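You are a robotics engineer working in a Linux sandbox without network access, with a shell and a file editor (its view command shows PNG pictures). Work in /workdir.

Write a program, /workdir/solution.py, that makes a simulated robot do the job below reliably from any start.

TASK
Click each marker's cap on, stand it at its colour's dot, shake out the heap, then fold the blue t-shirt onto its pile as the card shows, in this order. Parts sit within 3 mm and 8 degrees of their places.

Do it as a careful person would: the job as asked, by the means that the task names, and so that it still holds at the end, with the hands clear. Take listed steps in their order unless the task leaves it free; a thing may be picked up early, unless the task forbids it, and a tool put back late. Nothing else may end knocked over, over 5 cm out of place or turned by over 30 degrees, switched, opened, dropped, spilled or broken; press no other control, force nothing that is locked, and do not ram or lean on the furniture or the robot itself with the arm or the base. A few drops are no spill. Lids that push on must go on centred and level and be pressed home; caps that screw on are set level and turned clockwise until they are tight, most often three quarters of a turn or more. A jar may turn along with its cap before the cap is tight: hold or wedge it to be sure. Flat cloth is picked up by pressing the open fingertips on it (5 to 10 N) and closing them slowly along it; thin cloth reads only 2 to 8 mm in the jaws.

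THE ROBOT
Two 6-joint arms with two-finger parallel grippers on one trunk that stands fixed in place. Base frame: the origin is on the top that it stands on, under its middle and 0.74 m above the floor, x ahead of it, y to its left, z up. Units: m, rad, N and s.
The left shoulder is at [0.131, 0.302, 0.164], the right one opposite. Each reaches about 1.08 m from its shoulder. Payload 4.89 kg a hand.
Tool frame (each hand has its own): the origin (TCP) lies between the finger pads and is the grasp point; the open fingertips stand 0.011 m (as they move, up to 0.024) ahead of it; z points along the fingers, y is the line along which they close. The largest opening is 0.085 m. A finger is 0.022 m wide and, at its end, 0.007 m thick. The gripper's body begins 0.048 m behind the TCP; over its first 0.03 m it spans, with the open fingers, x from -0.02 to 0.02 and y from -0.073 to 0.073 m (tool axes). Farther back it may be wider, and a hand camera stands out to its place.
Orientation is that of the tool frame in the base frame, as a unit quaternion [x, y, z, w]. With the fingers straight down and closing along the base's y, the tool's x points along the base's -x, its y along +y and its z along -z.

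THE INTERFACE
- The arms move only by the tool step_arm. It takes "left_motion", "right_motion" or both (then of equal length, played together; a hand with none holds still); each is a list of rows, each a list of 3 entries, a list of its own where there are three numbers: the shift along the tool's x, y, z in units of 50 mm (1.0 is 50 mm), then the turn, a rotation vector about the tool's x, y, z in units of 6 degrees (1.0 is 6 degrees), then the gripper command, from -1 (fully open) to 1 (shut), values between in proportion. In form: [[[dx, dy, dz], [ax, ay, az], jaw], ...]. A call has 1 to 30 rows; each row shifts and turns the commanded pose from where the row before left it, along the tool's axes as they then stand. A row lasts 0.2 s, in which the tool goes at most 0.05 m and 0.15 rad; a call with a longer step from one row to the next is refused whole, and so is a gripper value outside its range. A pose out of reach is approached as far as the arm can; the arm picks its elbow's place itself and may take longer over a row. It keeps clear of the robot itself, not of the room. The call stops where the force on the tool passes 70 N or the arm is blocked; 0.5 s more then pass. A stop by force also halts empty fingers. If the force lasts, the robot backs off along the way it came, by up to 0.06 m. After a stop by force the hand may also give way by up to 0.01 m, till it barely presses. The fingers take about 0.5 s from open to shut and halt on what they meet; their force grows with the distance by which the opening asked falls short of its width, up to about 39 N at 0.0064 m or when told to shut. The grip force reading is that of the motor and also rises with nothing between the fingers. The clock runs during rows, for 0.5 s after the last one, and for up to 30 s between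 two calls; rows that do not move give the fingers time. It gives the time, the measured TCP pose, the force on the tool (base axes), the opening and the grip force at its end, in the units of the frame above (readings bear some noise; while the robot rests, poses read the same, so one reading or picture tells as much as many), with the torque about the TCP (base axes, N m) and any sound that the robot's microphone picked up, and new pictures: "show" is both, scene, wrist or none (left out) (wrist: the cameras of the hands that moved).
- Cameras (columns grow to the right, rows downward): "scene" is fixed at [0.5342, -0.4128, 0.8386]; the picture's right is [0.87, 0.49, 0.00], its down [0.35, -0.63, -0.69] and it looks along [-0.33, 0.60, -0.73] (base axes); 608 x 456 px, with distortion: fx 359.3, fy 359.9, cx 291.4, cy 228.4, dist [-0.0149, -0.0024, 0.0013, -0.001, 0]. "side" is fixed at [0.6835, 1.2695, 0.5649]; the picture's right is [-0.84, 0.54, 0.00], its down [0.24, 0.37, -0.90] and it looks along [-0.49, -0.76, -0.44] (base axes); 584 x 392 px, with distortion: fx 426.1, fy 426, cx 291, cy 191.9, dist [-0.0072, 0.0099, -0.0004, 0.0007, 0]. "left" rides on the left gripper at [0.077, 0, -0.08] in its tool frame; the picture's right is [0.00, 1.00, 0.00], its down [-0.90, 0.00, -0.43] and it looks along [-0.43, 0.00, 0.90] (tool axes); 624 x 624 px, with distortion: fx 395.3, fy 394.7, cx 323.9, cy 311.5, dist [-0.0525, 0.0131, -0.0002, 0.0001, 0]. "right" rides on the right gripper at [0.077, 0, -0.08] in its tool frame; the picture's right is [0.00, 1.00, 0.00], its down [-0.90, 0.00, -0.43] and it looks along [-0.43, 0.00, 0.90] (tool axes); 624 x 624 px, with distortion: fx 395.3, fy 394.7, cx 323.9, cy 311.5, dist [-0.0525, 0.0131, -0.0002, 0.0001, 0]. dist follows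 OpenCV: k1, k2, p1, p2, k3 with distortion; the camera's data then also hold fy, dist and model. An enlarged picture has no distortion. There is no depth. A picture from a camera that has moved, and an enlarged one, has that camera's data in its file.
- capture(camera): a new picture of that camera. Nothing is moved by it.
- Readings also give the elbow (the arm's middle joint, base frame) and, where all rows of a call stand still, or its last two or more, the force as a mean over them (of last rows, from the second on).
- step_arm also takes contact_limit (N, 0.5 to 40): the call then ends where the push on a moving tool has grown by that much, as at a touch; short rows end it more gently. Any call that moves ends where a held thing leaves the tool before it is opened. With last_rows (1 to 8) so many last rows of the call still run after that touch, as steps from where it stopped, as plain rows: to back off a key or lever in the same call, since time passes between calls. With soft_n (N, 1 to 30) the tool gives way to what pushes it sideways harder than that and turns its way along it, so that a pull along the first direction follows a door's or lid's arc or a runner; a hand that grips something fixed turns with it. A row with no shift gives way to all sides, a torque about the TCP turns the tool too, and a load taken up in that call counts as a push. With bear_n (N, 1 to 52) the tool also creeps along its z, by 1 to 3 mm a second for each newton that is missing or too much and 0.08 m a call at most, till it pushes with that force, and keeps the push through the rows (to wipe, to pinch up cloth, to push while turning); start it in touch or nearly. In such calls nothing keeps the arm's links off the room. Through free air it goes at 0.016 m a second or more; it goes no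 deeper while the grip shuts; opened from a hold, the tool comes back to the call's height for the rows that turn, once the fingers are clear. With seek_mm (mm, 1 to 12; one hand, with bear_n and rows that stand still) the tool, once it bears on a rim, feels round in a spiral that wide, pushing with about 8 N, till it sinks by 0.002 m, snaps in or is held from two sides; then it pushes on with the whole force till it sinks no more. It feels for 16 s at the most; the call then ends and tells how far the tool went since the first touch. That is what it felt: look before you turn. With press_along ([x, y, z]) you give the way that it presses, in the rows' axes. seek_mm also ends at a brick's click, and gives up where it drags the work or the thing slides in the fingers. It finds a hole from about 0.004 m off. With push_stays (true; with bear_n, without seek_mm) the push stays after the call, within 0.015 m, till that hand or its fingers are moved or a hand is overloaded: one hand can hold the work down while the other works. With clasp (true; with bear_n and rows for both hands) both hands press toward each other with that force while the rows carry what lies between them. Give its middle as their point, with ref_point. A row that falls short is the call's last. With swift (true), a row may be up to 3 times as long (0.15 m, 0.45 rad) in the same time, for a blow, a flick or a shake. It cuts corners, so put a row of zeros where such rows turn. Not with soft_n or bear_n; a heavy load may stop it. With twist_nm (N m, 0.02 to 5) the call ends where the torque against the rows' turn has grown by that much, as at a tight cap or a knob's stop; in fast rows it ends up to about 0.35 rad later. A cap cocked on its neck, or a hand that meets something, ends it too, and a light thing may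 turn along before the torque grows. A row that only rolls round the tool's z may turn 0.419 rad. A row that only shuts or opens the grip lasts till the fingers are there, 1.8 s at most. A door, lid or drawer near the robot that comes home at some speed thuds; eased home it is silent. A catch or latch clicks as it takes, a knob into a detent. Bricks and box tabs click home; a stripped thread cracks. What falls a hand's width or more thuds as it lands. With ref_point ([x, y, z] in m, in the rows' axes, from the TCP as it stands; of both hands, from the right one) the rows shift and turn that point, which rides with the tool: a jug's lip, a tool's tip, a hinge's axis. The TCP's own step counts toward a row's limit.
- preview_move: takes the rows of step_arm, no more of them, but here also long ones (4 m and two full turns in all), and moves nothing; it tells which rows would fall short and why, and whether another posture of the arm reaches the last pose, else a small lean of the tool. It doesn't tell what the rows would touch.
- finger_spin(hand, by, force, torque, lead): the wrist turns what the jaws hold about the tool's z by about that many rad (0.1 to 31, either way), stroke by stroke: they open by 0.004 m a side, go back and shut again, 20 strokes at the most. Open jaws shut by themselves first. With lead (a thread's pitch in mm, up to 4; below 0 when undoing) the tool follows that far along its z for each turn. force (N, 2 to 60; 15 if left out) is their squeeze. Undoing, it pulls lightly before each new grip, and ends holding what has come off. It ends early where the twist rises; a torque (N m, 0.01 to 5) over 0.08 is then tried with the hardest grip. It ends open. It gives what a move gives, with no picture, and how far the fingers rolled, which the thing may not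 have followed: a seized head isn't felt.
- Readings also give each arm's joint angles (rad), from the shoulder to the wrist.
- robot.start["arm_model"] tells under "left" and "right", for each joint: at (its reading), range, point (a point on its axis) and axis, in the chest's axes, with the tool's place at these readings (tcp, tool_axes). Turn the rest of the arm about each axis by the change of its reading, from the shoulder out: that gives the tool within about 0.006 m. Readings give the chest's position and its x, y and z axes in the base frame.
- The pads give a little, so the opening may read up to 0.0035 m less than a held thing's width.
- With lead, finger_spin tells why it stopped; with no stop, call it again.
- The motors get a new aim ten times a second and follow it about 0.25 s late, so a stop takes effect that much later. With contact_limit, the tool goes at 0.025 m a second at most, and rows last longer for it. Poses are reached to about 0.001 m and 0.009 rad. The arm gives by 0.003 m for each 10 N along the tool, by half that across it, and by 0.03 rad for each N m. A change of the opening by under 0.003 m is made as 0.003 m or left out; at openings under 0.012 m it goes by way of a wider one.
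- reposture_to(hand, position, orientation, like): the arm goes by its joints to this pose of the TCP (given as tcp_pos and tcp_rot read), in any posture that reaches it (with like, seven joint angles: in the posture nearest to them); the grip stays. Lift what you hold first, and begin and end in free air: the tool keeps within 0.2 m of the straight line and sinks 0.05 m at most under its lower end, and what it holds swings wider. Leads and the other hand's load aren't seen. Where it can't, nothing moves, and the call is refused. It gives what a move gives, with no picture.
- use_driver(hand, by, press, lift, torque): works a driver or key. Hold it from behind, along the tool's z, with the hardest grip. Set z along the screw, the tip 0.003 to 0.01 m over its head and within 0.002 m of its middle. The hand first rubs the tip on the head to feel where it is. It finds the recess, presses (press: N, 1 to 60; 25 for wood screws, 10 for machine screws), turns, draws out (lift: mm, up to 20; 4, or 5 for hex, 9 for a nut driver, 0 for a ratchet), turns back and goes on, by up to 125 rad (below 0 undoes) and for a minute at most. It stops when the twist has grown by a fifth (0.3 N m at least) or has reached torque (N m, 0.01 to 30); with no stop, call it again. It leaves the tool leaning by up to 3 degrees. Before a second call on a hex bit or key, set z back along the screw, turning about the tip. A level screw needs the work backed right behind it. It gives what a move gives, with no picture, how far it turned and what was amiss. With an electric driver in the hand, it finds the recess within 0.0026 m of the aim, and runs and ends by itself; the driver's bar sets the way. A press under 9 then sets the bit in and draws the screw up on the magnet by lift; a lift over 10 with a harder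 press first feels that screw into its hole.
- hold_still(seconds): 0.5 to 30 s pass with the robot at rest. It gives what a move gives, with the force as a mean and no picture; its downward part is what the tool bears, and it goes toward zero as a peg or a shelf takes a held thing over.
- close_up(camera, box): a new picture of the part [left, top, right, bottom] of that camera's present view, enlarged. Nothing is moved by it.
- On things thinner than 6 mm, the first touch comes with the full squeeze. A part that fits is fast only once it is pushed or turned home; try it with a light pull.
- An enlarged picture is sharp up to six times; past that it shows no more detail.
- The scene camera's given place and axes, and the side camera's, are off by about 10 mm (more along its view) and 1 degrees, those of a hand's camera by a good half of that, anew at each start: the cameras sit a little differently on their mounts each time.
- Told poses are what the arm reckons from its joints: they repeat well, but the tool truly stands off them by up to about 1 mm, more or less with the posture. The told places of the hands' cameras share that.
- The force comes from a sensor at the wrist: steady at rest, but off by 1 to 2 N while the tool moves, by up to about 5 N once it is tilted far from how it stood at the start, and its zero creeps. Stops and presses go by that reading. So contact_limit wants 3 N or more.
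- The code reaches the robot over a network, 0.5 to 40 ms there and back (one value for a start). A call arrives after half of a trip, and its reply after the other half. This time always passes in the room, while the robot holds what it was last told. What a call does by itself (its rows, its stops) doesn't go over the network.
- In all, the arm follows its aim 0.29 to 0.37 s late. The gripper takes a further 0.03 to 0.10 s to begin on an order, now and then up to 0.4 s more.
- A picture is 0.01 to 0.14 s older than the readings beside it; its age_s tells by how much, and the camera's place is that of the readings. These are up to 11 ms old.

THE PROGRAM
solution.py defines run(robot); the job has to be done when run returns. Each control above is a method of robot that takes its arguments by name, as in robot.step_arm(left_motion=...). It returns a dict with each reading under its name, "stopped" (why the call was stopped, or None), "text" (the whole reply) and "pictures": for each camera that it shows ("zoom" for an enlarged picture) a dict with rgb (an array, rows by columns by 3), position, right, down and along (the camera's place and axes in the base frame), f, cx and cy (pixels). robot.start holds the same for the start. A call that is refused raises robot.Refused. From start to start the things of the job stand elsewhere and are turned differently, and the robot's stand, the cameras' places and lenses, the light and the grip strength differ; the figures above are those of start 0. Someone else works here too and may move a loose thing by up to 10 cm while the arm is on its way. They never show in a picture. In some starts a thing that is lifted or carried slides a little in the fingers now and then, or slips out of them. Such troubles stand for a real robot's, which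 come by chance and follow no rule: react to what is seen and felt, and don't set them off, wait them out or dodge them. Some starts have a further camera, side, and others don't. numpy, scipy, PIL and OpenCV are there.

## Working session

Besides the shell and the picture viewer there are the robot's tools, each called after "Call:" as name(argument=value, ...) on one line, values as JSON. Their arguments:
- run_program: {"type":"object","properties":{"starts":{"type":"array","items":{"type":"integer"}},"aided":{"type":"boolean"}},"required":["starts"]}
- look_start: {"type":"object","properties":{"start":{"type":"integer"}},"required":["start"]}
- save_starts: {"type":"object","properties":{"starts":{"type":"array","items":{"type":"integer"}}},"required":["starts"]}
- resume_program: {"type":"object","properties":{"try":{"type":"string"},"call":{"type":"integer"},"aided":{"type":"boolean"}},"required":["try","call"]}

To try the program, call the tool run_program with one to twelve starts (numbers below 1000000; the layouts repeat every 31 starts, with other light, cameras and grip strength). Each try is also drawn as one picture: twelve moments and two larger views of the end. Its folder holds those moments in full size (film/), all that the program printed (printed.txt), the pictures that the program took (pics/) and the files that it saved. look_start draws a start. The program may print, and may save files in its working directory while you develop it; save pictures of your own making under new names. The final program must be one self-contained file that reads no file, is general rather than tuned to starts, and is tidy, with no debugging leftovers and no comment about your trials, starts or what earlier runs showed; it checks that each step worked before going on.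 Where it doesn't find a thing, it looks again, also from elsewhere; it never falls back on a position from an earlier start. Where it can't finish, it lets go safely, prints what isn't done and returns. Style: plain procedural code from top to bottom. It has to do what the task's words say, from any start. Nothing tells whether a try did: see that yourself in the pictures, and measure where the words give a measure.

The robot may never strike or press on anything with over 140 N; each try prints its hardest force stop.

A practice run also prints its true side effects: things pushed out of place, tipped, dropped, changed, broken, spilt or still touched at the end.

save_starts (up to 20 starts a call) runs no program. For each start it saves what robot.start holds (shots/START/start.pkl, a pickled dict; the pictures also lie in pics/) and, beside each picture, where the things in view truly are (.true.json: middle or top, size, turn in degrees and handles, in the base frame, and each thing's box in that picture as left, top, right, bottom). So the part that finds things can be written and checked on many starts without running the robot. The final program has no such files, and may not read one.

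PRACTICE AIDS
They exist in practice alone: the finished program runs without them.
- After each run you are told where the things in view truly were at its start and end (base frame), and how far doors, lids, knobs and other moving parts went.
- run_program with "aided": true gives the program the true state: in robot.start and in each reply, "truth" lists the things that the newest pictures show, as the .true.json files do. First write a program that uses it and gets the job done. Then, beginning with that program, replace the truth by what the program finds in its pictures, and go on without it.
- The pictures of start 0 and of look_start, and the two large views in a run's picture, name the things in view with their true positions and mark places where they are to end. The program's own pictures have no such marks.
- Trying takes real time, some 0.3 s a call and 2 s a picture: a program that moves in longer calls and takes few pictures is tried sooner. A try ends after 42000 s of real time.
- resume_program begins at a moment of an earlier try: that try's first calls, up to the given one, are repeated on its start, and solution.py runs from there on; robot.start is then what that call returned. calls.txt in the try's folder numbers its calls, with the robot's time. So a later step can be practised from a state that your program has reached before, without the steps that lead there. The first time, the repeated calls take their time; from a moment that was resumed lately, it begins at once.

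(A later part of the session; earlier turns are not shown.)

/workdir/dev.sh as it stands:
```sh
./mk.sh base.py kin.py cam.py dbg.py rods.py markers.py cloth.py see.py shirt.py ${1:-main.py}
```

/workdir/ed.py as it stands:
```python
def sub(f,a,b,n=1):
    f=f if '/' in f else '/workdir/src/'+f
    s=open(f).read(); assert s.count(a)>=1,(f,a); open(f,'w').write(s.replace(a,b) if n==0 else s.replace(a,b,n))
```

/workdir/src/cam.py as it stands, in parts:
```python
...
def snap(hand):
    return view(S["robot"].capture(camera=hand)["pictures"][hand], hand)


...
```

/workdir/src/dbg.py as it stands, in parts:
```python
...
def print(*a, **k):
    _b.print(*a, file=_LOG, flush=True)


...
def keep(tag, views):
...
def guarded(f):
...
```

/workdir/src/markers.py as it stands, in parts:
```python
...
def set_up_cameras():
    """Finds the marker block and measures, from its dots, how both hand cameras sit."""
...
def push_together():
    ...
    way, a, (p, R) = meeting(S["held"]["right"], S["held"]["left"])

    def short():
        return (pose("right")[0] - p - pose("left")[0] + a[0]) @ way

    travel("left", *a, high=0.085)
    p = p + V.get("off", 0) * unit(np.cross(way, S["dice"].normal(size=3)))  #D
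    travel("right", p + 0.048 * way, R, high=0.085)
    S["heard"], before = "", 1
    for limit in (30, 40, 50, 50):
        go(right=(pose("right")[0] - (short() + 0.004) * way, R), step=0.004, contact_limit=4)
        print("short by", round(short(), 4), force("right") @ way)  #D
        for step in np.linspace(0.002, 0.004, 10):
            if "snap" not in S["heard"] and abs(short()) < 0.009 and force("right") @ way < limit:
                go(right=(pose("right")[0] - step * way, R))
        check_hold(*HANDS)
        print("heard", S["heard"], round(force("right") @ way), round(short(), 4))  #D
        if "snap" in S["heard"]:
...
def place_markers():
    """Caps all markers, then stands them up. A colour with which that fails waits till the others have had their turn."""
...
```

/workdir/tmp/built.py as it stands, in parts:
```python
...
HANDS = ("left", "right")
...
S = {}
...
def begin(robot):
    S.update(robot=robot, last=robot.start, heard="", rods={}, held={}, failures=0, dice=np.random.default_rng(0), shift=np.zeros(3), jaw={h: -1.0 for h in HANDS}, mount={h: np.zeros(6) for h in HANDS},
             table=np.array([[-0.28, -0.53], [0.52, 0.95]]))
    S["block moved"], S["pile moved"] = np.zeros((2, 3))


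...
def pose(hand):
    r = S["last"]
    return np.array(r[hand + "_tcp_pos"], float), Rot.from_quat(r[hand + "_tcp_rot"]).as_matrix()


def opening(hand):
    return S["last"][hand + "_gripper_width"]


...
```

View /workdir/tmp/a.png

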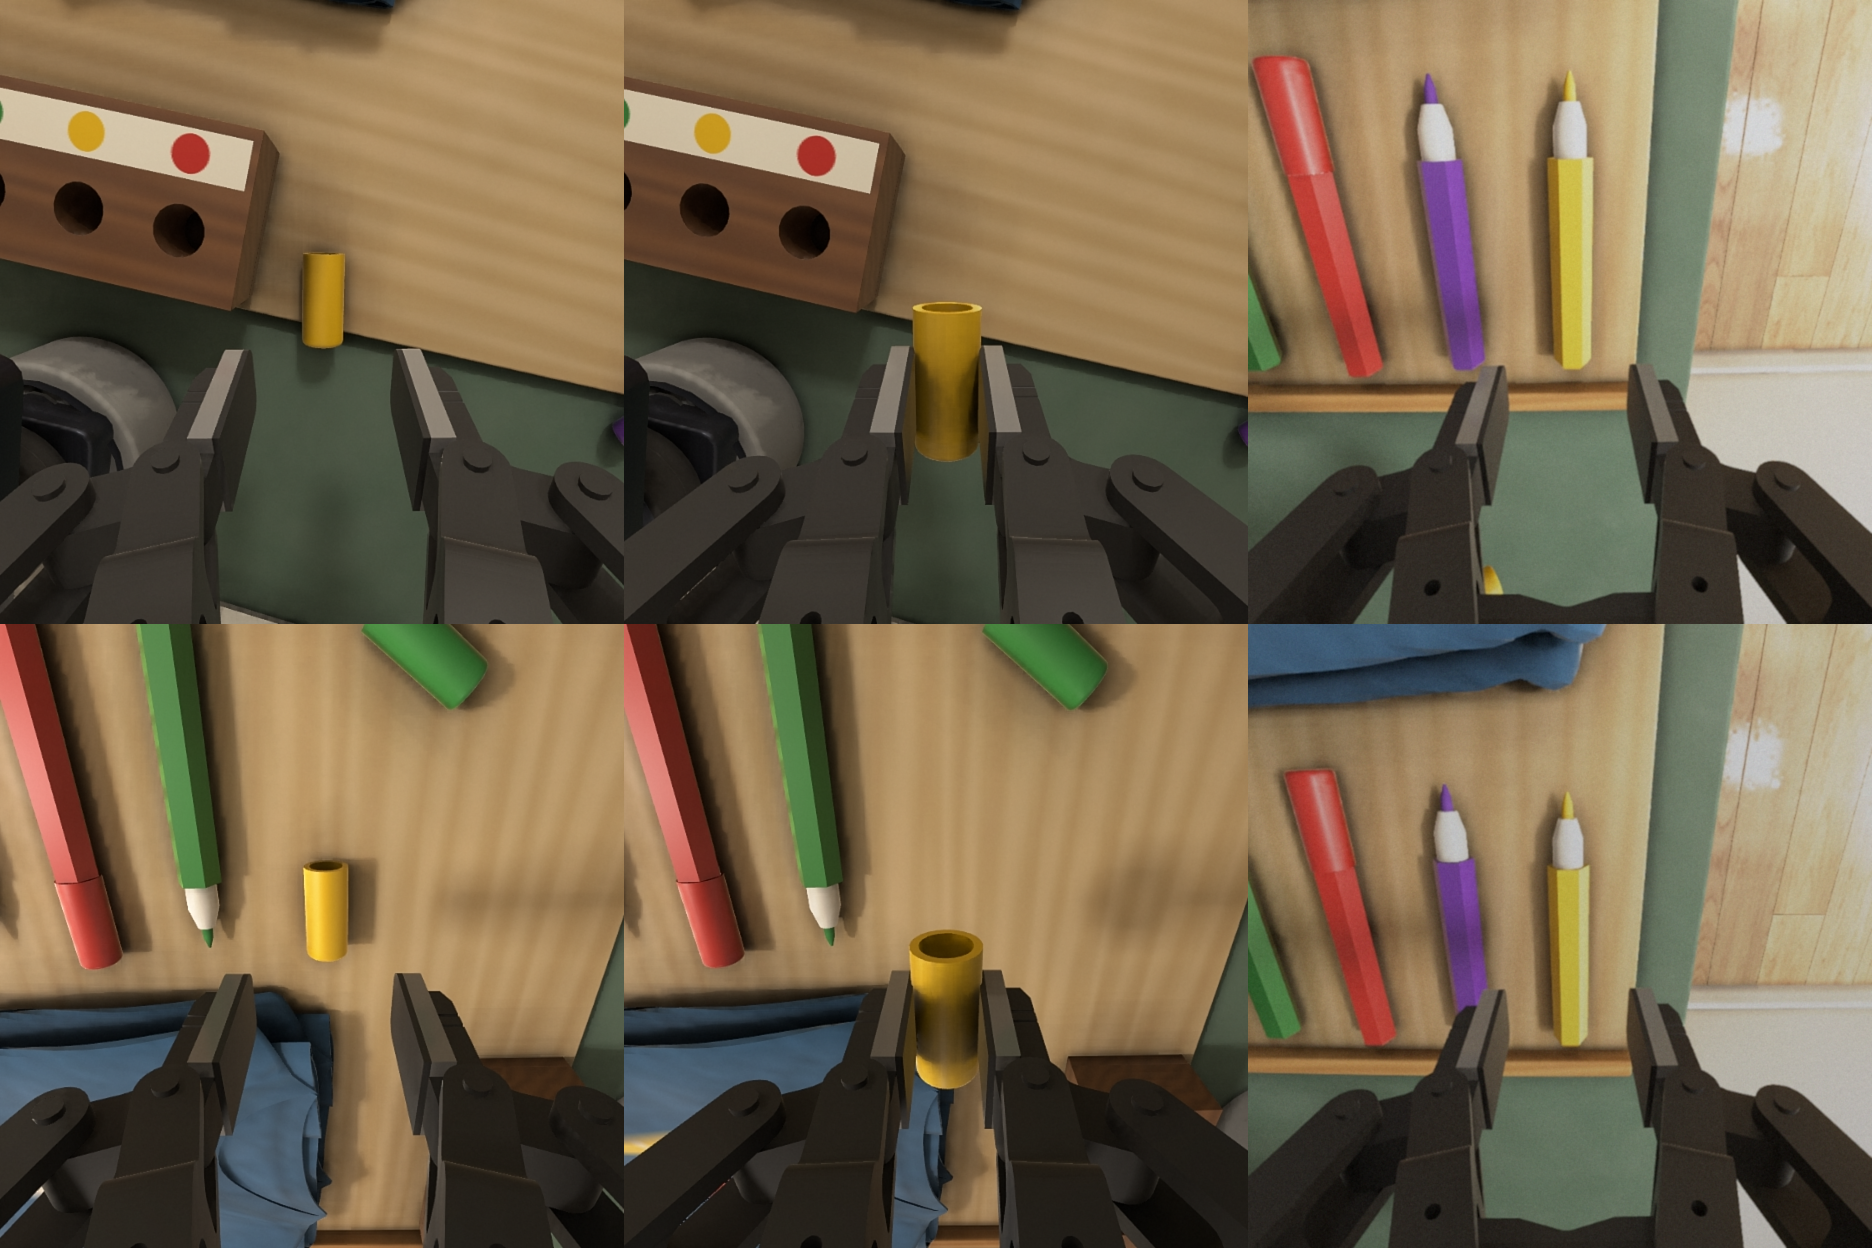

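View /workdir/tmp/b.png

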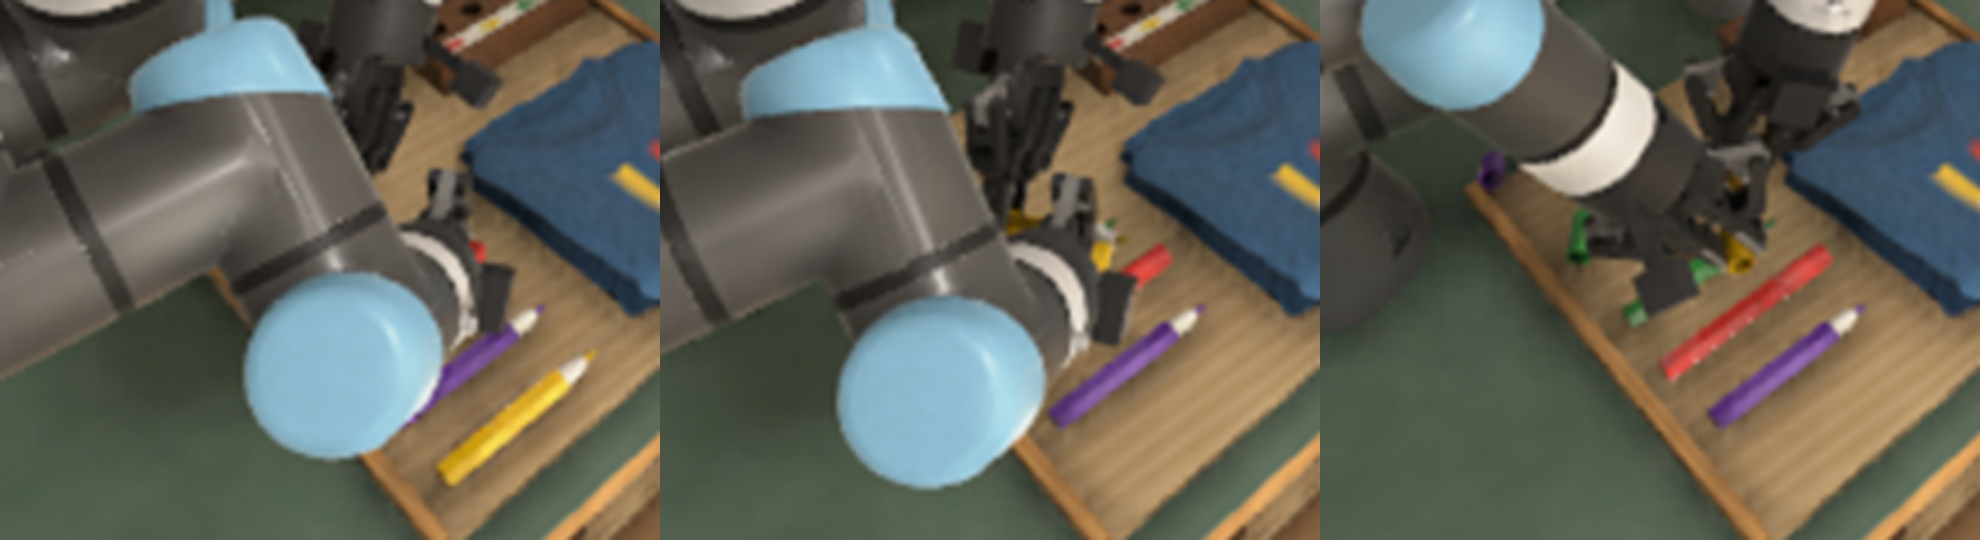

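```bash
cd /workdir && cp src/markers.py src/markers_v8.py && cp src/shirt.py src/shirt_v16.py && cat > src/m2.py <<'EOF'


class Enough(BaseException):
    pass


def run(robot):
    global V, stand, click_cap
    begin(robot)
    V = {}
    real = click_cap
    def stand(colour):
        raise Enough
    def click_cap(colour):
        if S["last"]["time"] > 200:
            raise Enough
        real(colour)
    def job():
        set_up_cameras()
        try:
            place_markers()
        except Enough:
            print("RESULT", list(S["rods"]), S["last"]["time"])
    guarded(job)
EOF
cat > e129.py <<'EOF'
from ed import sub
sub('markers.py','''    S["heard"], before = "", 1
''','''    vs = [snap(h) for h in HANDS]  #D
    keep("meet", [dict(v, poses={h: pose(h) for h in HANDS}, held=S["held"], way=way) for v in vs])  #D
    print("expected", *[(h, pose(h)[0] + pose(h)[1] @ S["held"][h]["centre"], S["held"][h]["centre"], S["held"][h]["axis"], opening(h)) for h in HANDS])  #D
    print("true", [t for v in vs for t in v.get("truth") or [] if t["name"].startswith(S["held"]["left"]["colour"] + " marker")])  #D
    S["heard"], before = "", 1
''')
EOF
python e129.py && ./dev.sh m2.py && cat src/rods.py && sed -n 1,110p src/cam.py
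```

```text
LENGTHS = {"cap": 0.042, "marker": 0.100, "capped": 0.142}
RADIUS = 0.0091
COMPASS = np.array([flat(k * math.pi / 12)[:2] for k in range(24)]).T


def ends(rod):
    return rod["centre"] - rod["axis"] * rod["length"] / 2, rod["centre"] + rod["axis"] * rod["length"] / 2


def outline_miss(v, blob, a, b):
    """By how many pixels the patch reaches past the outline of a rod from a to b, in each direction."""
    axis = unit(b - a)
    miss = (blob @ COMPASS).max(0) - (project(v, np.vstack([ring(a, axis, RADIUS), ring(b, axis, RADIUS)])) @ COMPASS).max(0)
    return miss - 0.8 * np.clip(miss.mean(), -2.0, 0.5)


def fit_rod(sights, middle, axis, length):
    """The lying or standing rod whose outline best matches the patches in these views, and the miss that is left, in metres."""
    def rod(x):
        return {"centre": x[:3], "axis": spin(Z, x[3]) @ axis, "length": x[4] if axis[2] == 0 else length}

    def misses(x):
        return np.concatenate([outline_miss(v, blob, *ends(rod(x))) * np.linalg.norm(middle - v["place"]) / v["lens"][0, 0] for v, blob in sights])

    fit = least_squares(misses, np.r_[middle, 0, length], x_scale=[0.01, 0.01, 0.01, 0.3, 0.01], max_nfev=25)
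    return dict(rod(fit.x), miss=np.sqrt(np.mean(fit.fun ** 2)))


def hull_of(pixels):
    return cv2.convexHull(pixels.astype(np.int32))[:, 0].astype(float)


def hulls(v, colour):
    """The outlines of the patches of that colour; also of close pairs of them, since glare may split a patch."""
    whole = [hull_of(b) for b in blobs(v, colour) if b.min() > 1 and b.max() < len(v["rgb"]) - 2]
    pairs = [(a, b, hull_of(np.vstack([a, b]))) for a, b in itertools.combinations(whole, 2)]
    return whole + [pair[2] for pair in pairs if np.dot([cv2.contourArea(np.float32(h)) for h in pair], [1, 1, -0.65]) > 0]


def guess(v, hull, z):
    points = on_level(v, hull, z)
    (x, y), sides, angle = cv2.minAreaRect((points[:, :2] * 1000).astype(np.float32))
    return vec(x, y, z * 1000) / 1000, flat((angle + 90 * (sides[1] > sides[0])) * DEG), max(sides) / 1000, min(sides) / 1000


def find_rods(views, colours):
    """Caps, markers and capped markers that lie about, by colour and kind; a marker's axis points to its tip."""
    rods = {}
    for colour, level in itertools.product(colours, (0.018, 0.056)):
        seen = [(v, h, *guess(v, h, level)) for v in views for h in hulls(v, colour)]
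        seen = [s for s in seen if 0.016 < s[4] < 0.18 and 0.012 < s[5] < 0.04]
        for first, second in itertools.combinations(seen, 2):
            middle, axis, length = first[2:5]
            if unit(middle - first[0]["place"]) @ unit(middle - second[0]["place"]) > 0.98:
                continue
            if np.linalg.norm(middle - second[2]) > 0.025 or abs(length - second[4]) > 0.04:
                continue
            tries = [(middle, axis, length - 0.004)] + [(middle + 0.012 * Z, -Z, LENGTHS["cap"])] * (length < 0.06)
            rod = min((fit_rod([first[:2], second[:2]], *t) for t in tries), key=lambda r: r["miss"] + 0.1 * max(0, 0.036 - r["length"]))
            kind, floor = min(LENGTHS, key=lambda k: abs(LENGTHS[k] - rod["length"])), floor_under(rod["centre"])
            raised = rod["centre"][2] - floor - (rod["length"] / 2 if rod["axis"][2] else 0.008 if kind == "marker" else 0.009)
            rod["miss"] += 0.1 * abs(LENGTHS[kind] - rod["length"]) + 0.0007 * (floor > 0.03) + 0.05 * min(abs(raised), 0.008)
            if rod["miss"] < rods.get((colour, kind), {"miss": 0.0022})["miss"] and -0.01 < raised < 0.022:
                rod.update(colour=colour, kind=kind, length=LENGTHS[kind], level=bool(abs(raised) < (0.004 if kind == "cap" else 0.007)))
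                sight = first[0]["place"] + second[0]["place"] - 2 * rod["centre"]
                rods[colour, kind] = dict(rod, centre=rod["centre"] - raised * rod["level"] * sight / sight[2])
    return {key: dict(rod, axis=rod["axis"] * tip_side(rod, views)) for key, rod in rods.items()}


def tip_side(rod, views):
    """1 if the rod's axis points to a marker's white neck, or to the seam between its faceted barrel and its round cap; else -1."""
    def likeness(v, way):
        if rod["kind"] == "marker":
            return (0.05 + np.hypot(*chroma(sample(v, rod["centre"] + np.linspace(0.054, 0.066, 7)[:, None] * way))).mean()) ** -3
        girdle = ring(rod["centre"] + 0.029 * way, way, RADIUS, 32)
        girdle = girdle[(girdle - girdle.mean(0)) @ unit(v["place"] - rod["centre"]) > 0.004]
        change = sum(np.sign(step) * np.log(sample(v, girdle + step / 1000 * way) + 20).sum(1) for step in (-7, -5, -3, 3, 5, 7))
        return np.abs(np.diff(change)).sum()

    clear = [v for v in views if rod["kind"] != "cap" and tinted(sample(v, np.linspace(*ends(rod), 24)[3:-3]), rod["colour"]).mean() > 0.6]
    return max((1, -1), key=lambda side: sum([likeness(v, side * rod["axis"]) for v in clear], 0.001) * (3 + side * rod["axis"][1]))


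def floor_under(p):
    return max([0.0] + [high[2] for low, high in boxes()[[0, 3, 4]] if (low[:2] - 0.002 < p[:2]).all() and (p[:2] < high[:2] + 0.002).all()])


def refit(v, rod):
    """The rod's place in one more view, or None if it isn't there."""
    def placed(x):
        return dict(rod, centre=rod["centre"] + at(x, 0), axis=spin(Z, x[2]) @ rod["axis"])

    scale, best = np.linalg.norm(rod["centre"] - v["place"]) / v["lens"][0, 0], (0.002 if rod["level"] else 0.003, None)
    for hull in hulls(v, rod["colour"]):
        offset = guess(v, hull, rod["centre"][2])[0] - rod["centre"]
        if np.linalg.norm(offset) < 0.02:
            fit = least_squares(lambda x: outline_miss(v, hull, *ends(placed(x))) * scale, at(offset, 0), x_scale=[0.01, 0.01, 0.3], max_nfev=25)
            unmoved = "miss" in rod and np.linalg.norm(fit.x * [1, 1, 0.02]) < 0.006
            best = min(best, (np.sqrt(np.mean(fit.fun ** 2)), rod if unmoved else placed(fit.x)), key=lambda b: b[0])
    return best[1]


def view(picture, hand):
    """A hand camera's picture with its lens, its told place, and the tool's axes when it was taken."""
    u, _, vt = np.linalg.svd(np.column_stack([picture["right"], picture["down"], picture["along"]]))
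    lens = np.array([[picture["f"], 0, picture["cx"]], [0, picture.get("fy", picture["f"]), picture["cy"]], [0, 0, 1.0]])
    v = {"hand": hand, "rgb": picture["rgb"], "lens": lens, "dist": np.array(picture.get("dist", np.zeros(5)), float),
         "told": (np.array(picture["position"], float), u @ vt)}
    return mounted(v, S["mount"][hand])


def mounted(v, mount):
    place, axes = v["told"]
    return dict(v, place=place + axes @ mount[:3], axes=axes @ cv2.Rodrigues(mount[3:])[0])


def snap(hand):
    return view(S["robot"].capture(camera=hand)["pictures"][hand], hand)


def project(v, points):
    local = (np.reshape(points, (-1, 3)) - v["place"]) @ v["axes"]
    xy = local[:, :2] / np.maximum(local[:, 2:], 1e-3)
    r2 = np.minimum((xy ** 2).sum(1, keepdims=True), 2.0)
    k1, k2, p1, p2, _ = v["dist"]
    x, y = xy[:, :1], xy[:, 1:]
    xy = xy * (1 + k1 * r2 + k2 * r2 ** 2) + np.hstack([2 * p1 * x * y + p2 * (r2 + 2 * x * x), p1 * (r2 + 2 * y * y) + 2 * p2 * x * y]) * (r2 < 2)
    return xy * v["lens"][[0, 1], [0, 1]] + v["lens"][:2, 2]


def rays(v, pixels):
    n = cv2.undistortPoints(np.array(pixels, float).reshape(-1, 1, 2), v["lens"], v["dist"]).reshape(-1, 2)
    return np.column_stack([n, np.ones(len(n))]) @ v["axes"].T


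def on_level(v, pixels, z):
    d = rays(v, pixels)
    return v["place"] + d * (z - v["place"][2]) / d[:, 2:]


def warp(v, grid, layer=None):
    """The picture, or a layer of its size, laid onto a grid of points; black where the picture ends."""
    uv = project(v, grid).reshape(*grid.shape[:2], 2).astype(np.float32)
    return cv2.remap(v["rgb"] if layer is None else layer, uv[..., 0], uv[..., 1], cv2.INTER_LINEAR)


def sample(v, points):
    return warp(v, np.reshape(points, (1, -1, 3)))[0].astype(float)


def aim(target, R, distance, across=0.0, up=0.0):
    """The tool pose from which its camera sees the target clear of the fingers."""
    return np.array(target, float) - R @ (CAMERA + distance * unit([up - 0.17, across, 1])), R


def chroma(rgb):
    logs = np.log(np.asarray(rgb, np.float32) + 6)
    return logs[..., 0] - logs[..., 1], logs[..., 2] - logs[..., 1]


def tinted(rgb, colour):
    a, b = chroma(rgb)
    tests = {"red": (a + 0.6 * b > 0.45) & (b < 0.15), "yellow": (a + b < np.interp(rgb[..., 1], [180, 235], [-0.48, -0.28])) & (a > -0.1),
             "green": (a + 0.5 * b < -0.55) & (a < -0.2) & (b < -0.15), "purple": (b > 0.28) & (a > 0.12),
             "blue": (b > 0.08) & (b - a > 0.3) & (a < 0), "white": (np.abs(a - 0.03) < 0.13) & (np.abs(b + 0.04) < 0.2)}
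    return tests[colour] & (np.max(rgb, axis=-1) > (70 if colour == "white" else 22))


def blobs(v, colour):
    """The pixels of each patch of that colour."""
    mask = ndimage.binary_opening(tinted(cv2.GaussianBlur(v["rgb"], (0, 0), 0.7), colour))
    labels, _ = ndimage.label(ndimage.binary_fill_holes(ndimage.binary_closing(mask)))
    found = [np.argwhere(labels[box] == k + 1)[:, ::-1] + [box[1].start, box[0].start] for k, box in enumerate(ndimage.find_objects(labels))]
    return [b for b in found if len(b) > 25]


def ring(centre, axis, radius, n=16):
    u = unit(np.cross(axis, Z if abs(axis[2]) < 0.9 else X))
    t = np.arange(n)[:, None] * 2 * math.pi / n
    return centre + radius * (np.cos(t) * u + np.sin(t) * np.cross(axis, u))


def find_dots(v):
    """The pixel of each colour's dot: a small round patch on a white strip."""
    dots = {}
    for colour in COLOURS:
        for blob in blobs(v, colour):
            points = on_level(v, blob, BLOCK_TOP)
            middle, spread = points.mean(0), np.sqrt(np.linalg.eigvalsh(np.cov(points[:, :2].T)))
            whole = blob.min() > 1 and blob.max() < len(v["rgb"]) - 2
            if whole and 0.002 < spread[0] and spread[1] < min(0.0045, 1.25 * spread[0]):
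                if tinted(sample(v, ring(middle, Z, 0.0095)), "white").mean() > 0.5:
                    dots[colour] = project(v, middle)[0]
    return dots


def fit_mounts(views):
    """Where the hand cameras truly sit and where the dots are, from several views of the dots."""
    seen = [(v, find_dots(v)) for v in views]
    first = [np.median([on_level(v, d[c], BLOCK_TOP)[0] for v, d in seen if c in d], axis=0) for c in COLOURS]

    def misses(x):
        mounts, dots = dict(zip(HANDS, x[:12].reshape(2, 6))), dict(zip(COLOURS, x[12:].reshape(4, 3)))
        out = [(project(mounted(v, mounts[v["hand"]]), dots[c])[0] - d[c]) / 0.7 for v, d in seen for c in d]
        return np.concatenate(out + [x[:12] / np.tile([0.005, 0.005, 0.012] + [0.01] * 3, 2), (x[14::3] - BLOCK_TOP) / 0.001])

    fit = least_squares(misses, np.r_[np.zeros(12), np.ravel(first)], x_scale=0.01, loss="soft_l1", f_scale=2.0)
    S["mount"] = dict(zip(HANDS, fit.x[:12].reshape(2, 6)))
    S["dots"] = dict(zip(COLOURS, fit.x[12:].reshape(4, 3)))
    return float(np.sqrt(np.mean(fit.fun ** 2)))
```

Call:
run_program(starts=[455,457,460], aided=true)

```text
start 455: the program ran to its end; ended at 208 s after 112 calls; force stops 0; side effects: none; picture: runs/097_start455/film.png
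truly, at the start (base frame, m): red marker middle [0.34, -0.221, 0.017], turned 105.0 degrees; yellow marker middle [0.45, -0.221, 0.017], turned 105.0 degrees; green marker middle [0.285, -0.221, 0.017], turned 105.0 degrees; purple marker middle [0.395, -0.221, 0.017], turned 105.0 degrees; red marker cap middle [0.192, -0.212, 0.019], turned 143.0 degrees; yellow marker cap middle [0.101, -0.113, 0.019], turned 103.0 degrees; green marker cap middle [0.193, -0.274, 0.019], turned 59.0 degrees; purple marker cap middle [0.079, -0.29, 0.017], turned -152.0 degrees; blue t-shirt middle [0.068, 0.851, -0.005], its own corners (two of the hem, then the upper outer ends) [[0.064, 0.77, -0.038], [0.045, 0.846, -0.039], [0.166, 0.868, -0.039], [-0.005, 0.79, -0.037]], the middle of its top edge [0.119, 0.944, -0.038], 17% lying open; folded blue t-shirt middle [0.35, -0.019, 0.04], turned 91.0 degrees; folded blue t-shirt middle [0.342, -0.024, 0.019], turned 89.0 degrees; class board middle [0.285, -0.102, 0.011], turned 90.0 degrees; marker block middle [0.127, 0.008, 0.029], turned 90.0 degrees
truly, at the end (base frame, m): red marker middle [0.339, -0.223, 0.018], turned -90.0 degrees; yellow marker middle [0.449, -0.224, 0.018], turned -161.0 degrees; green marker middle [0.285, -0.221, 0.017], turned 104.0 degrees; purple marker middle [0.395, -0.221, 0.017], turned 104.0 degrees; red marker cap middle [0.339, -0.168, 0.019], turned 0.0 degrees; yellow marker cap middle [0.45, -0.168, 0.018], turned 0.0 degrees; green marker cap middle [0.231, -0.171, 0.019], turned 180.0 degrees; purple marker cap middle [0.079, -0.29, 0.017], turned -152.0 degrees; blue t-shirt middle [0.068, 0.851, -0.005], its own corners (two of the hem, then the upper outer ends) [[0.064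, 0.77, -0.038], [0.045, 0.846, -0.039], [0.166, 0.868, -0.039], [-0.005, 0.79, -0.037]], the middle of its top edge [0.119, 0.944, -0.038], 17% lying open; class board middle [0.285, -0.102, 0.011], turned 90.0 degrees; folded blue t-shirt middle [0.342, -0.024, 0.019], turned 89.0 degrees; folded blue t-shirt middle [0.35, -0.019, 0.04], turned 91.0 degrees

start 457: the program ran to its end; ended at 239 s after 107 calls; force stops 0; side effects: none; picture: runs/097_start457/film.png
truly, at the start (base frame, m): red marker middle [0.34, -0.021, 0.017], turned 105.0 degrees; yellow marker middle [0.45, -0.021, 0.017], turned 105.0 degrees; green marker middle [0.285, -0.021, 0.017], turned 105.0 degrees; purple marker middle [0.395, -0.021, 0.017], turned 105.0 degrees; red marker cap middle [0.206, -0.005, 0.019], turned -121.0 degrees; yellow marker cap middle [0.112, 0.04, 0.019], turned -88.0 degrees; green marker cap middle [0.139, -0.09, 0.019], turned 165.0 degrees; purple marker cap middle [0.093, -0.131, 0.009], turned -88.0 degrees; blue t-shirt middle [0.017, 1.054, -0.005], its own corners (two of the hem, then the upper outer ends) [[0.004, 0.974, -0.038], [-0.006, 1.052, -0.039], [0.117, 1.059, -0.039], [-0.062, 1.002, -0.037]], the middle of its top edge [0.079, 1.14, -0.038], 17% lying open; folded blue t-shirt middle [0.35, 0.181, 0.04], turned 91.0 degrees; folded blue t-shirt middle [0.342, 0.176, 0.019], turned 89.0 degrees; class board middle [0.285, 0.098, 0.011], turned 90.0 degrees
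truly, at the end (base frame, m): red marker middle [0.341, -0.025, 0.018], turned -90.0 degrees; yellow marker middle [0.45, -0.021, 0.017], turned 104.0 degrees; green marker middle [0.278, -0.025, 0.018], turned -55.0 degrees; purple marker middle [0.395, -0.021, 0.017], turned 104.0 degrees; red marker cap middle [0.34, 0.03, 0.019], turned -180.0 degrees; yellow marker cap middle [0.11, 0.039, 0.019], turned -166.0 degrees; green marker cap middle [0.278, 0.031, 0.018], turned 0.0 degrees; purple marker cap middle [0.093, -0.131, 0.009], turned -88.0 degrees; blue t-shirt middle [0.017, 1.054, -0.005], its own corners (two of the hem, then the upper outer ends) [[0.004, 0.974, -0.038], [-0.006, 1.052, -0.039], [0.117, 1.059, -0.039], [-0.062, 1.002, -0.037]], the middle of its top edge [0.079, 1.14, -0.038], 17% lying open; class board middle [0.285, 0.098, 0.011], turned 90.0 degrees; folded blue t-shirt middle [0.342, 0.176, 0.019], turned 89.0 degrees; folded blue t-shirt middle [0.35, 0.181, 0.04], turned 91.0 degrees; marker block middle [0.127, 0.208, 0.029], turned 90.0 degrees

start 460: the program ran to its end; ended at 201 s after 103 calls; force stops 0; side effects: none; picture: runs/097_start460/film.png
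truly, at the start (base frame, m): red marker middle [0.34, -0.021, 0.017], turned 105.0 degrees; yellow marker middle [0.45, -0.021, 0.017], turned 105.0 degrees; green marker middle [0.285, -0.021, 0.017], turned 105.0 degrees; purple marker middle [0.395, -0.021, 0.017], turned 105.0 degrees; red marker cap middle [0.173, 0.02, 0.019], turned 43.0 degrees; yellow marker cap middle [0.095, 0.064, 0.019], turned -55.0 degrees; green marker cap middle [0.159, -0.062, 0.019], turned -125.0 degrees; purple marker cap middle [0.107, -0.135, 0.01], turned 67.0 degrees; blue t-shirt middle [0.017, 1.056, -0.005], its own corners (two of the hem, then the upper outer ends) [[0.018, 0.975, -0.038], [-0.005, 1.05, -0.039], [0.115, 1.079, -0.039], [-0.052, 0.991, -0.037]], the middle of its top edge [0.064, 1.152, -0.038], 17% lying open; folded blue t-shirt middle [0.35, 0.181, 0.04], turned 91.0 degrees; folded blue t-shirt middle [0.342, 0.176, 0.019], turned 89.0 degrees; class board middle [0.285, 0.098, 0.011], turned 90.0 degrees; marker block middle [0.127, 0.208, 0.029], turned 90.0 degrees
truly, at the end (base frame, m): red marker middle [0.34, -0.024, 0.018], turned -90.0 degrees; yellow marker middle [0.45, -0.021, 0.017], turned 104.0 degrees; green marker middle [0.281, -0.025, 0.018], turned -179.0 degrees; purple marker middle [0.395, -0.021, 0.017], turned 104.0 degrees; red marker cap middle [0.34, 0.032, 0.019], turned 0.0 degrees; yellow marker cap middle [0.093, 0.062, 0.018], turned -145.0 degrees; green marker cap middle [0.28, 0.03, 0.018], turned -180.0 degrees; purple marker cap middle [0.107, -0.135, 0.01], turned 67.0 degrees; blue t-shirt middle [0.017, 1.056, -0.005], its own corners (two of the hem, then the upper outer ends) [[0.018, 0.975, -0.038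], [-0.005, 1.05, -0.039], [0.115, 1.079, -0.039], [-0.052, 0.991, -0.037]], the middle of its top edge [0.064, 1.152, -0.038], 17% lying open; corner block middle [0.235, 0.647, -0.206], turned -2.0 degrees; class board middle [0.285, 0.098, 0.011], turned 90.0 degrees; folded blue t-shirt middle [0.342, 0.176, 0.019], turned 89.0 degrees; folded blue t-shirt middle [0.35, 0.181, 0.04], turned 91.0 degrees; marker block middle [0.127, 0.208, 0.029], turned 90.0 degrees
```

```bash
cd /workdir; cut -c1-420 runs/097_start455/log.txt | grep -v "^   truth"; for s in 457 460; do echo == $s; grep -E "^(pick|short|heard|felt|Setback|meeting|drag|laid)" runs/097_start$s/log.txt | cut -c1-200; done
```

```text
[survey] t=44.3 wall=47 | l [0.34, 0.72, 0.32] F[-0.2, -0.2, 0.0] w0.0852 | r [0.279, -0.277, 0.17] F[1.4, 2.6, -0.2] w0.0852
survey 4 
   ('red', 'cap') [ 0.191 -0.213  0.018] [0.585 0.811 0.   ] 0.0004 True 
   ('red', 'marker') [ 0.34  -0.238  0.017] [-0.001  1.     0.   ] 0.0005 True 
   ('yellow', 'marker') [ 0.45  -0.237  0.017] [-0.002  1.     0.   ] 0.0007 True 
   ('yellow', 'cap') [ 0.1   -0.113  0.018] [0.975 0.223 0.   ] 0.0005 True 
   ('green', 'cap') [ 0.192 -0.274  0.018] [-0.802  0.598  0.   ] 0.0005 True 
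   ('green', 'marker') [ 0.285 -0.237  0.017] [-0.  1.  0.] 0.0006 True 
   ('purple', 'marker') [ 0.395 -0.237  0.017] [-0.001  1.     0.   ] 0.0006 True 
   ('purple', 'cap') [ 0.08  -0.291  0.016] [-0.852  0.524  0.   ] 0.0020 False
pick right red cap moved [0. 0. 0.] z [-0.198 -0.166 -0.966] x [-0.553 -0.795  0.25 ] 0.0345 57.7
[lifted] t=63.6 wall=63 | l [0.34, 0.72, 0.32] F[-0.2, -0.4, 0.0] w0.0852 | r [0.204, -0.202, 0.11] F[-0.3, 0.9, 0.0] w0.0187
[mouth] t=63.6 wall=64 | l [0.34, 0.72, 0.32] F[-0.2, -0.4, 0.0] w0.0852 | r [0.204, -0.202, 0.11] F[-0.3, 0.9, 0.0] w0.0187
mouth near
pick left red marker moved [0. 0. 0.] z [ 0.  0. -1.] x [-0.001  1.     0.   ] 0.0345 71.5
[lifted] t=77.5 wall=80 | l [0.34, -0.255, 0.109] F[-0.8, -0.2, -0.6] w0.0187 | r [0.4, -0.4, 0.09] F[0.4, 2.7, -0.2] w0.0187
meeting 0.019976124743734315 [0.866 0.5   0.   ] [ 0.352 -0.613 -0.707] [-0.559  0.468 -0.685]
[meet] t=83.0 wall=89 | l [0.275, -0.233, 0.098] F[-2.3, 0.7, 0.8] w0.0187 | r [0.41, -0.184, 0.098] F[1.4, 2.1, -1.3] w0.0187
expected ('left', array([ 0.297, -0.235,  0.085]), array([ 0.018, -0.   ,  0.017]), array([ 1.   ,  0.005, -0.001]), 0.0187) ('right', array([ 0.399, -0.176,  0.085]), array([0.   , 0.   , 0.019]), array([ 0.968, -0.001,  0.251]), 0.0187)
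true [{'name': 'red marker', 'centre': [0.311, -0.226, 0.085], 'size': [0.016, 0.019, 0.132], 'yaw': 120.0, 'tilt': 90, 'foot_top_z': [0.072, 0.098]}, {'name': 'red marker cap', 'centre': [0.401, -0.175, 0.085], 'size': [0.019, 0.019, 0.042], 'yaw': -60.0, 'tilt': 90, 'foot_top_z': [0.072, 0.098]}, {'name': 'red marker', 'centre': [0.311, -0.226, 0.085], 'size': [0.016, 0.019, 0.132], 'yaw': 120.0, 'tilt': 90, 'foot_
short by 0.0007 3.455255888325765
   ## step_arm heard: snap 
heard snap 24 -0.0009
laid [ 0.34  -0.22   0.019] [0. 1. 0.] [-0.001  0.    -0.001]
pick right yellow cap moved [0. 0. 0.] z [ 0.243  0.089 -0.966] x [0.944 0.207 0.257] 0.0345 120.3
[lifted] t=127.2 wall=130 | l [0.361, 0.579, 0.087] F[-0.2, -0.2, 0.5] w0.0331 | r [0.084, -0.118, 0.11] F[0.0, -0.8, -0.2] w0.0184
[mouth] t=127.2 wall=131 | l [0.361, 0.579, 0.087] F[-0.2, -0.2, 0.5] w0.0331 | r [0.084, -0.118, 0.11] F[0.0, -0.8, -0.2] w0.0184
mouth near
pick left yellow marker moved [0. 0. 0.] z [ 0.  0. -1.] x [-0.002  1.     0.   ] 0.0345 141.2
[lifted] t=147.4 wall=155 | l [0.451, -0.255, 0.109] F[-0.5, -0.2, -0.3] w0.0187 | r [0.4, -0.4, 0.09] F[0.4, 2.4, -0.2] w0.0184
meeting 0.020238895365183675 [0.866 0.5   0.   ] [ 0.352 -0.613 -0.707] [-0.565  0.462 -0.683]
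[meet] t=153.0 wall=164 | l [0.275, -0.234, 0.097] F[-2.3, 0.4, 0.8] w0.0187 | r [0.41, -0.185, 0.098] F[1.6, 2.0, -0.5] w0.0184
expected ('left', array([ 0.296, -0.236,  0.085]), array([ 0.018, -0.   ,  0.017]), array([ 1.   ,  0.001, -0.001]), 0.0187) ('right', array([ 0.399, -0.176,  0.085]), array([-0.  , -0.  ,  0.02]), array([ 0.966, -0.007,  0.258]), 0.0184)
true [{'name': 'yellow marker', 'centre': [0.31, -0.227, 0.085], 'size': [0.016, 0.019, 0.132], 'yaw': 120.0, 'tilt': 90, 'foot_top_z': [0.072, 0.098]}, {'name': 'yellow marker cap', 'centre': [0.399, -0.177, 0.085], 'size': [0.019, 0.019, 0.042], 'yaw': -61.0, 'tilt': 90, 'foot_top_z': [0.073, 0.098]}, {'name': 'yellow marker', 'centre': [0.31, -0.227, 0.085], 'size': [0.016, 0.019, 0.132], 'yaw': 120.0, 'tilt': 90,
short by 0.0018 3.135640646055102
   ## step_arm heard: snap 
heard snap 22 0.0003
laid [ 0.45  -0.22   0.019] [0. 1. 0.] [-0.     0.    -0.001]
pick right green cap moved [0. 0. 0.] z [-0.252 -0.112 -0.961] x [-0.775  0.618  0.131] 0.0345 189.7
[lifted] t=195.7 wall=208 | l [0.359, 0.579, 0.088] F[-0.9, -0.3, 0.6] w0.0331 | r [0.208, -0.266, 0.112] F[-0.2, 1.5, -0.2] w0.0187
laid [ 0.23  -0.171  0.019] [-0. -1.  0.] [ 0.001 -0.    -0.002]
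RESULT [('green', 'marker'), ('purple', 'marker'), ('purple', 'cap'), ('red', 'capped'), ('yellow', 'capped'), ('green', 'cap')] 208.1
== 457
pick right red cap moved [0. 0. 0.] z [ 0.  0. -1.] x [0.218 0.976 0.   ] 0.0345 51.9
pick left red marker moved [0. 0. 0.] z [ 0.  0. -1.] x [-0.01  1.    0.  ] 0.0345 67.4
meeting 0.018437085121553558 [-0.866  0.5    0.   ] [-0.357 -0.61  -0.707] [ 0.351  0.614 -0.707]
short by 0.0141 1.4186533479473213
heard  1 0.0141
felt 0.0022 [ 2.01  -1.945  0.515] 105.5
short by 0.0026 4.1105117766515304
heard snap 31 -0.0003
laid [ 0.34  -0.02   0.019] [0. 1. 0.] [ 0.001 -0.001 -0.001]
pick right green cap moved [0. 0. 0.] z [-0.    -0.259 -0.966] x [-0.001 -0.966  0.259] 0.058 148.0
laid [ 0.15  -0.031  0.019] [-0.707  0.707  0.   ] [ 0.    -0.    -0.001]
pick right green cap moved [0. 0. 0.] z [ 0.  0. -1.] x [ 0.707 -0.707  0.   ] 0.0345 172.2
pick left green marker moved [0. 0. 0.] z [ 0.  0. -1.] x [ 0.006 -1.     0.   ] 0.0345 187.9
meeting 0.01837878919657083 [0.866 0.5   0.   ] [ 0.356 -0.611 -0.707] [-0.353  0.613 -0.707]
short by 0.014 -2.132050807568877
heard  -2 0.014
felt 0.0011 [-1.669 -2.423 -0.139] 221.2
short by -0.0 -4.250704155516198
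heard snap -4 -0.0
laid [ 0.278 -0.02   0.019] [0. 1. 0.] [-0.    -0.    -0.002]
== 460
pick right red cap moved [0. 0. 0.] z [ 0.  0. -1.] x [0.848 0.531 0.   ] 0.0345 53.9
pick left red marker moved [0. 0. 0.] z [ 0.  0. -1.] x [-0.001  1.     0.   ] 0.0345 70.9
meeting 0.017936634801651606 [-0.5   -0.866  0.   ] [-0.614  0.351 -0.707] [ 0.616 -0.347 -0.707]
short by 0.001 -6.605960043841963
heard snap 7 -0.0002
laid [ 0.34  -0.019  0.019] [0. 1. 0.] [-0.     0.    -0.002]
pick right green cap moved [0. 0. 0.] z [-0.045 -0.255 -0.966] x [-0.42  -0.873  0.25 ] 0.0345 116.5
pick left green marker moved [0. 0. 0.] z [ 0.  0. -1.] x [-0.002  1.     0.   ] 0.0345 129.1
meeting 0.02268384871796251 [-0.866  0.5    0.   ] [-0.349 -0.615 -0.707] [ 0.559  0.468 -0.685]
short by 0.031 3.0866025403784434
heard  3 0.031
felt 0.0301 [ 2.208 -3.532  1.315] 163.7
short by 0.0303 3.669615242270663
heard  4 0.0303
meeting 0.014569164457775084 [-0.866  0.5    0.   ] [-0.349 -0.615 -0.707] [ 0.126  0.718 -0.685]
short by 0.0007 3.1882685902179846
heard snap 27 -0.0004
laid [ 0.285 -0.019  0.019] [0. 1. 0.] [ 0.    -0.    -0.001]
```

```bash
cd /workdir && cat redo.py | head -50; sed -n 1,40p runs/096_start455/calls.txt | tr '\n' ';'; echo; sed -n 1,60p runs/097_start455/calls.txt | tr '\n' ';'; sed -n 60,158p src/base.py
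```

```text
import sys,glob,json,os,re,cv2,numpy as np,traceback,math
from scipy.spatial.transform import Rotation as Rot
from fake import Fake
def build():
    src=''
    for f in 'base kin cam rods markers cloth see shirt main'.split():
        src+=''.join(l for l in open(f'/workdir/src/{f}.py') if not l.rstrip().endswith('#D'))
    open('/workdir/tmp/built.py','w').write(src)
    G={}; exec(compile(src,'/workdir/tmp/built.py','exec'),G); return G
class Run:
    def __init__(s,name,G=None):
        s.dr=glob.glob('/workdir/runs/'+name)[0]; s.G=G=G or build(); s.st=int(re.search(r'start(\d+)',s.dr)[1])
        s.files=sorted(glob.glob(s.dr+'/pics/*.png'),key=lambda f:int(os.path.basename(f).split('_')[0]))
        s.num=[int(os.path.basename(f).split('_')[0]) for f in s.files]
        s.fake=Fake(s.st%31,G); G['S'].clear(); G['begin'](s.fake)
        views=[]; seen_left=False
        for k,f in zip(s.num,s.files):
            if k==0: continue
            if 'left' in f: seen_left=True
            elif seen_left: break
            views.append(s.view(k))
        G['fit_mounts'](views); G['place_room'](G['dots_middle']())
        S=G['S']
        S['block moved']=-G['Y']*max(0,S['shift'][1]-0.01-S['shift'][0]/3)
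        S['dots']={c:d+S['block moved'] for c,d in S['dots'].items()}
        for c in G['COLOURS']: S['rods'][c,'standing']=G['standing_rod'](c)
    def info(s,k): return json.load(open(s.files[s.num.index(k)][:-3]+'json'))
    def hand(s,k): return 'left' if 'left' in os.path.basename(s.files[s.num.index(k)]) else 'right'
    def view(s,k):
        f=s.files[s.num.index(k)]; d=s.info(k); d['rgb']=np.ascontiguousarray(cv2.imread(f)[:,:,::-1])
        return s.G['view'](d,s.hand(k))
    def put(s,hand,p,R,w=0.085):
        r=s.fake.r=dict(s.fake.r); r[hand+'_tcp_pos']=list(p); r[hand+'_tcp_rot']=Rot.from_matrix(R).as_quat().tolist(); r[hand+'_gripper_width']=w; s.G['S']['last']=r
    def tool(s,v):
        a=math.asin(0.4314); C=np.array([[0,1,0],[-math.cos(a),0,-math.sin(a)],[-math.sin(a),0,math.cos(a)]]).T
        R=v['told'][1]@C.T; return v['told'][0]-R@s.G['CAMERA'],R
    def glance(s,k,pile=True):
        v=s.view(k); G=s.G; s.put(v['hand'],*s.tool(v))
        s.put(*(('right',*G['rest']()) if v['hand']=='left' else ('left',*G['ASIDE'])))
        return dict(v,hidden=G['hidden_in'](v,pile))
    def inspections(s):
        return [k for k in s.num if k and s.hand(k)=='left' and s.info(k)['position'][2]>0.55]
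    def map(s,k,z=0.003):
        return s.G['cloth_map']([s.glance(k),s.glance(s.num[s.num.index(k)+1])],z)
class Done(Exception): pass
if __name__=='__main__':
    np.set_printoptions(precision=3,suppress=True,linewidth=200)
    r=Run(sys.argv[1]); G=r.G; S=G['S']; print('shift',S['shift'],'best',G['best_lie']())
    def stop(*a): raise Done
    G['inspect']=stop; G['hanging_length']=stop
1 1.4 s step_arm;2 2.9 s step_arm;3 2.9 s capture;4 5.2 s step_arm;5 5.2 s capture;6 6.9 s step_arm;7 6.9 s capture;8 9.2 s step_arm;9 9.3 s capture;10 12.0 s step_arm;11 12.0 s capture;12 15.0 s step_arm;13 19.1 s step_arm;14 19.1 s capture;15 20.9 s step_arm;16 20.9 s capture;17 23.2 s step_arm;18 23.2 s capture;19 25.6 s step_arm;20 25.6 s capture;21 29.5 s step_arm;22 33.6 s step_arm;23 35.1 s step_arm;24 35.1 s capture;25 37.8 s step_arm;26 37.8 s capture;27 41.1 s step_arm;28 41.1 s capture;29 44.1 s step_arm;30 44.1 s capture;31 55.3 s step_arm;32 59.0 s step_arm;33 59.0 s capture;34 60.4 s step_arm;35 62.3 s step_arm;36 63.5 s step_arm;37 65.0 s step_arm;38 65.0 s capture;39 67.7 s step_arm;40 73.8 s step_arm;
1 1.4 s step_arm;2 3.0 s step_arm;3 3.0 s capture;4 5.2 s step_arm;5 5.2 s capture;6 7.0 s step_arm;7 7.0 s capture;8 9.3 s step_arm;9 9.3 s capture;10 12.1 s step_arm;11 12.1 s capture;12 15.0 s step_arm;13 19.1 s step_arm;14 19.1 s capture;15 20.9 s step_arm;16 20.9 s capture;17 23.2 s step_arm;18 23.2 s capture;19 25.6 s step_arm;20 25.6 s capture;21 29.5 s step_arm;22 33.6 s step_arm;23 35.1 s step_arm;24 35.2 s capture;25 38.0 s step_arm;26 38.0 s capture;27 41.4 s step_arm;28 41.4 s capture;29 44.3 s step_arm;30 44.3 s capture;31 54.1 s step_arm;32 57.7 s step_arm;33 57.7 s capture;34 59.1 s step_arm;35 61.0 s step_arm;36 62.1 s step_arm;37 63.6 s step_arm;38 63.7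 s capture;39 66.4 s step_arm;40 71.5 s step_arm;41 71.5 s capture;42 72.9 s step_arm;43 74.8 s step_arm;44 76.0 s step_arm;45 77.5 s step_arm;46 80.9 s step_arm;47 83.0 s step_arm;48 83.0 s capture;49 83.1 s capture;50 86.6 s step_arm;51 87.5 s step_arm;52 88.4 s step_arm;53 89.3 s step_arm;54 90.2 s step_arm;55 91.1 s step_arm;56 92.0 s step_arm;57 93.1 s step_arm;58 94.0 s step_arm;59 96.2 s step_arm;60 99.2 s step_arm;    y = unit(y - z * (y @ z))
    return np.column_stack([np.cross(y, z), y, z])


def tool(heading=0.0, tilt=0.0):
    """Fingers leaning from straight down toward the heading (degrees); the camera rides on the heading's side."""
    return spin(Z, heading * DEG) @ spin(Y, -tilt * DEG) @ frame(-Z, -Y)


def begin(robot):
    S.update(robot=robot, last=robot.start, heard="", rods={}, held={}, failures=0, dice=np.random.default_rng(0), shift=np.zeros(3), jaw={h: -1.0 for h in HANDS}, mount={h: np.zeros(6) for h in HANDS},
             table=np.array([[-0.28, -0.53], [0.52, 0.95]]))
    S["block moved"], S["pile moved"] = np.zeros((2, 3))


def call(name, **kw):
    try:
        reply = getattr(S["robot"], name)(**kw)
    except S["robot"].Refused as refusal:
        raise Stuck(f"a call was refused: {refusal}")
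    if "left_tcp_pos" in reply:
        S["last"], S["heard"] = reply, reply.get("heard") or S["heard"]
    return reply


def pose(hand):
    r = S["last"]
    return np.array(r[hand + "_tcp_pos"], float), Rot.from_quat(r[hand + "_tcp_rot"]).as_matrix()


def opening(hand):
    return S["last"][hand + "_gripper_width"]


def force(hand):
    return np.array(S["last"][hand + "_contact_force"], float)


def jaw_of(width):
    return float(np.clip(1 - 2 * width / OPEN, -1, 1))


def tip_ahead(width):
    return float(np.interp(width, [0, 0.02, 0.04, 0.06, OPEN], [0.0235, 0.024, 0.022, 0.018, 0.010]))


def line(a, b, n):
    (p, R), (q, Q) = a[:2], b[:2]
    w = Rot.from_matrix(R.T @ Q).as_rotvec()
    return [(p + (q - p) * k / n, R @ Rot.from_rotvec(w * k / n).as_matrix(), *b[2:]) for k in range(1, n + 1)]


def rows_between(a, b, step, turn):
    return int(max(1, math.ceil(np.linalg.norm(b[0] - a[0]) / step), math.ceil(Rot.from_matrix(a[1].T @ b[1]).magnitude() / turn)))


def rows_of(hand, path):
    (p, R), rows = pose(hand), []
    for q, Q, *width in path:
        if width:
            S["jaw"][hand] = jaw_of(width[0])
        rows.append([(R.T @ (q - p) / 0.05).tolist(), (Rot.from_matrix(R.T @ Q).as_rotvec() / (6 * DEG)).tolist(), S["jaw"][hand]])
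        p, R = q, Q
    return rows


def play(paths, **kw):
    count = max(len(path) for path in paths.values())
    for first in range(0, count, 30):
        parts = {h: (path + path[-1:] * (count - len(path)))[first:first + 30] for h, path in paths.items()}
        reply = call("step_arm", **{h + "_motion": rows_of(h, part) for h, part in parts.items()}, **kw)
        if reply["stopped"] and "contact_limit" in kw:
            return reply
        if reply["stopped"]:
            raise Stuck("a move was stopped: " + reply["stopped"])
        for hand, part in parts.items():
            if f"{hand} hand out of reach" in reply["text"] and np.linalg.norm(pose(hand)[0] - part[-1][0]) > 0.012:
                edge_away(hand)
                raise Stuck("an arm fell short of its goal")
    return reply


def through(stops, step=0.048, turn=0.145):
    """Rows for both hands through a list of stops; each stop maps hands to (place, axes[, opening])."""
    hands = [h for h in HANDS if any(h in s for s in stops)]
    now = {h: pose(h) for h in hands}
    paths = {h: [] for h in hands}
    for stop in stops:
        goal = {h: (np.array(stop[h][0], float), *stop[h][1:]) if h in stop else now[h][:2] for h in hands}
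        n = max(rows_between(now[h], goal[h], stop.get("step", step), turn) for h in hands)
        for h in hands:
            paths[h] += line(now[h], goal[h], max(n, stop.get("rows", 1)))
        now = goal
    return paths


def go(*stops, step=0.048, turn=0.145, **kw):
    goal = {h: kw.pop(h) for h in HANDS if h in kw}
    return play(through(list(stops) or [goal], step, turn), **kw)
```

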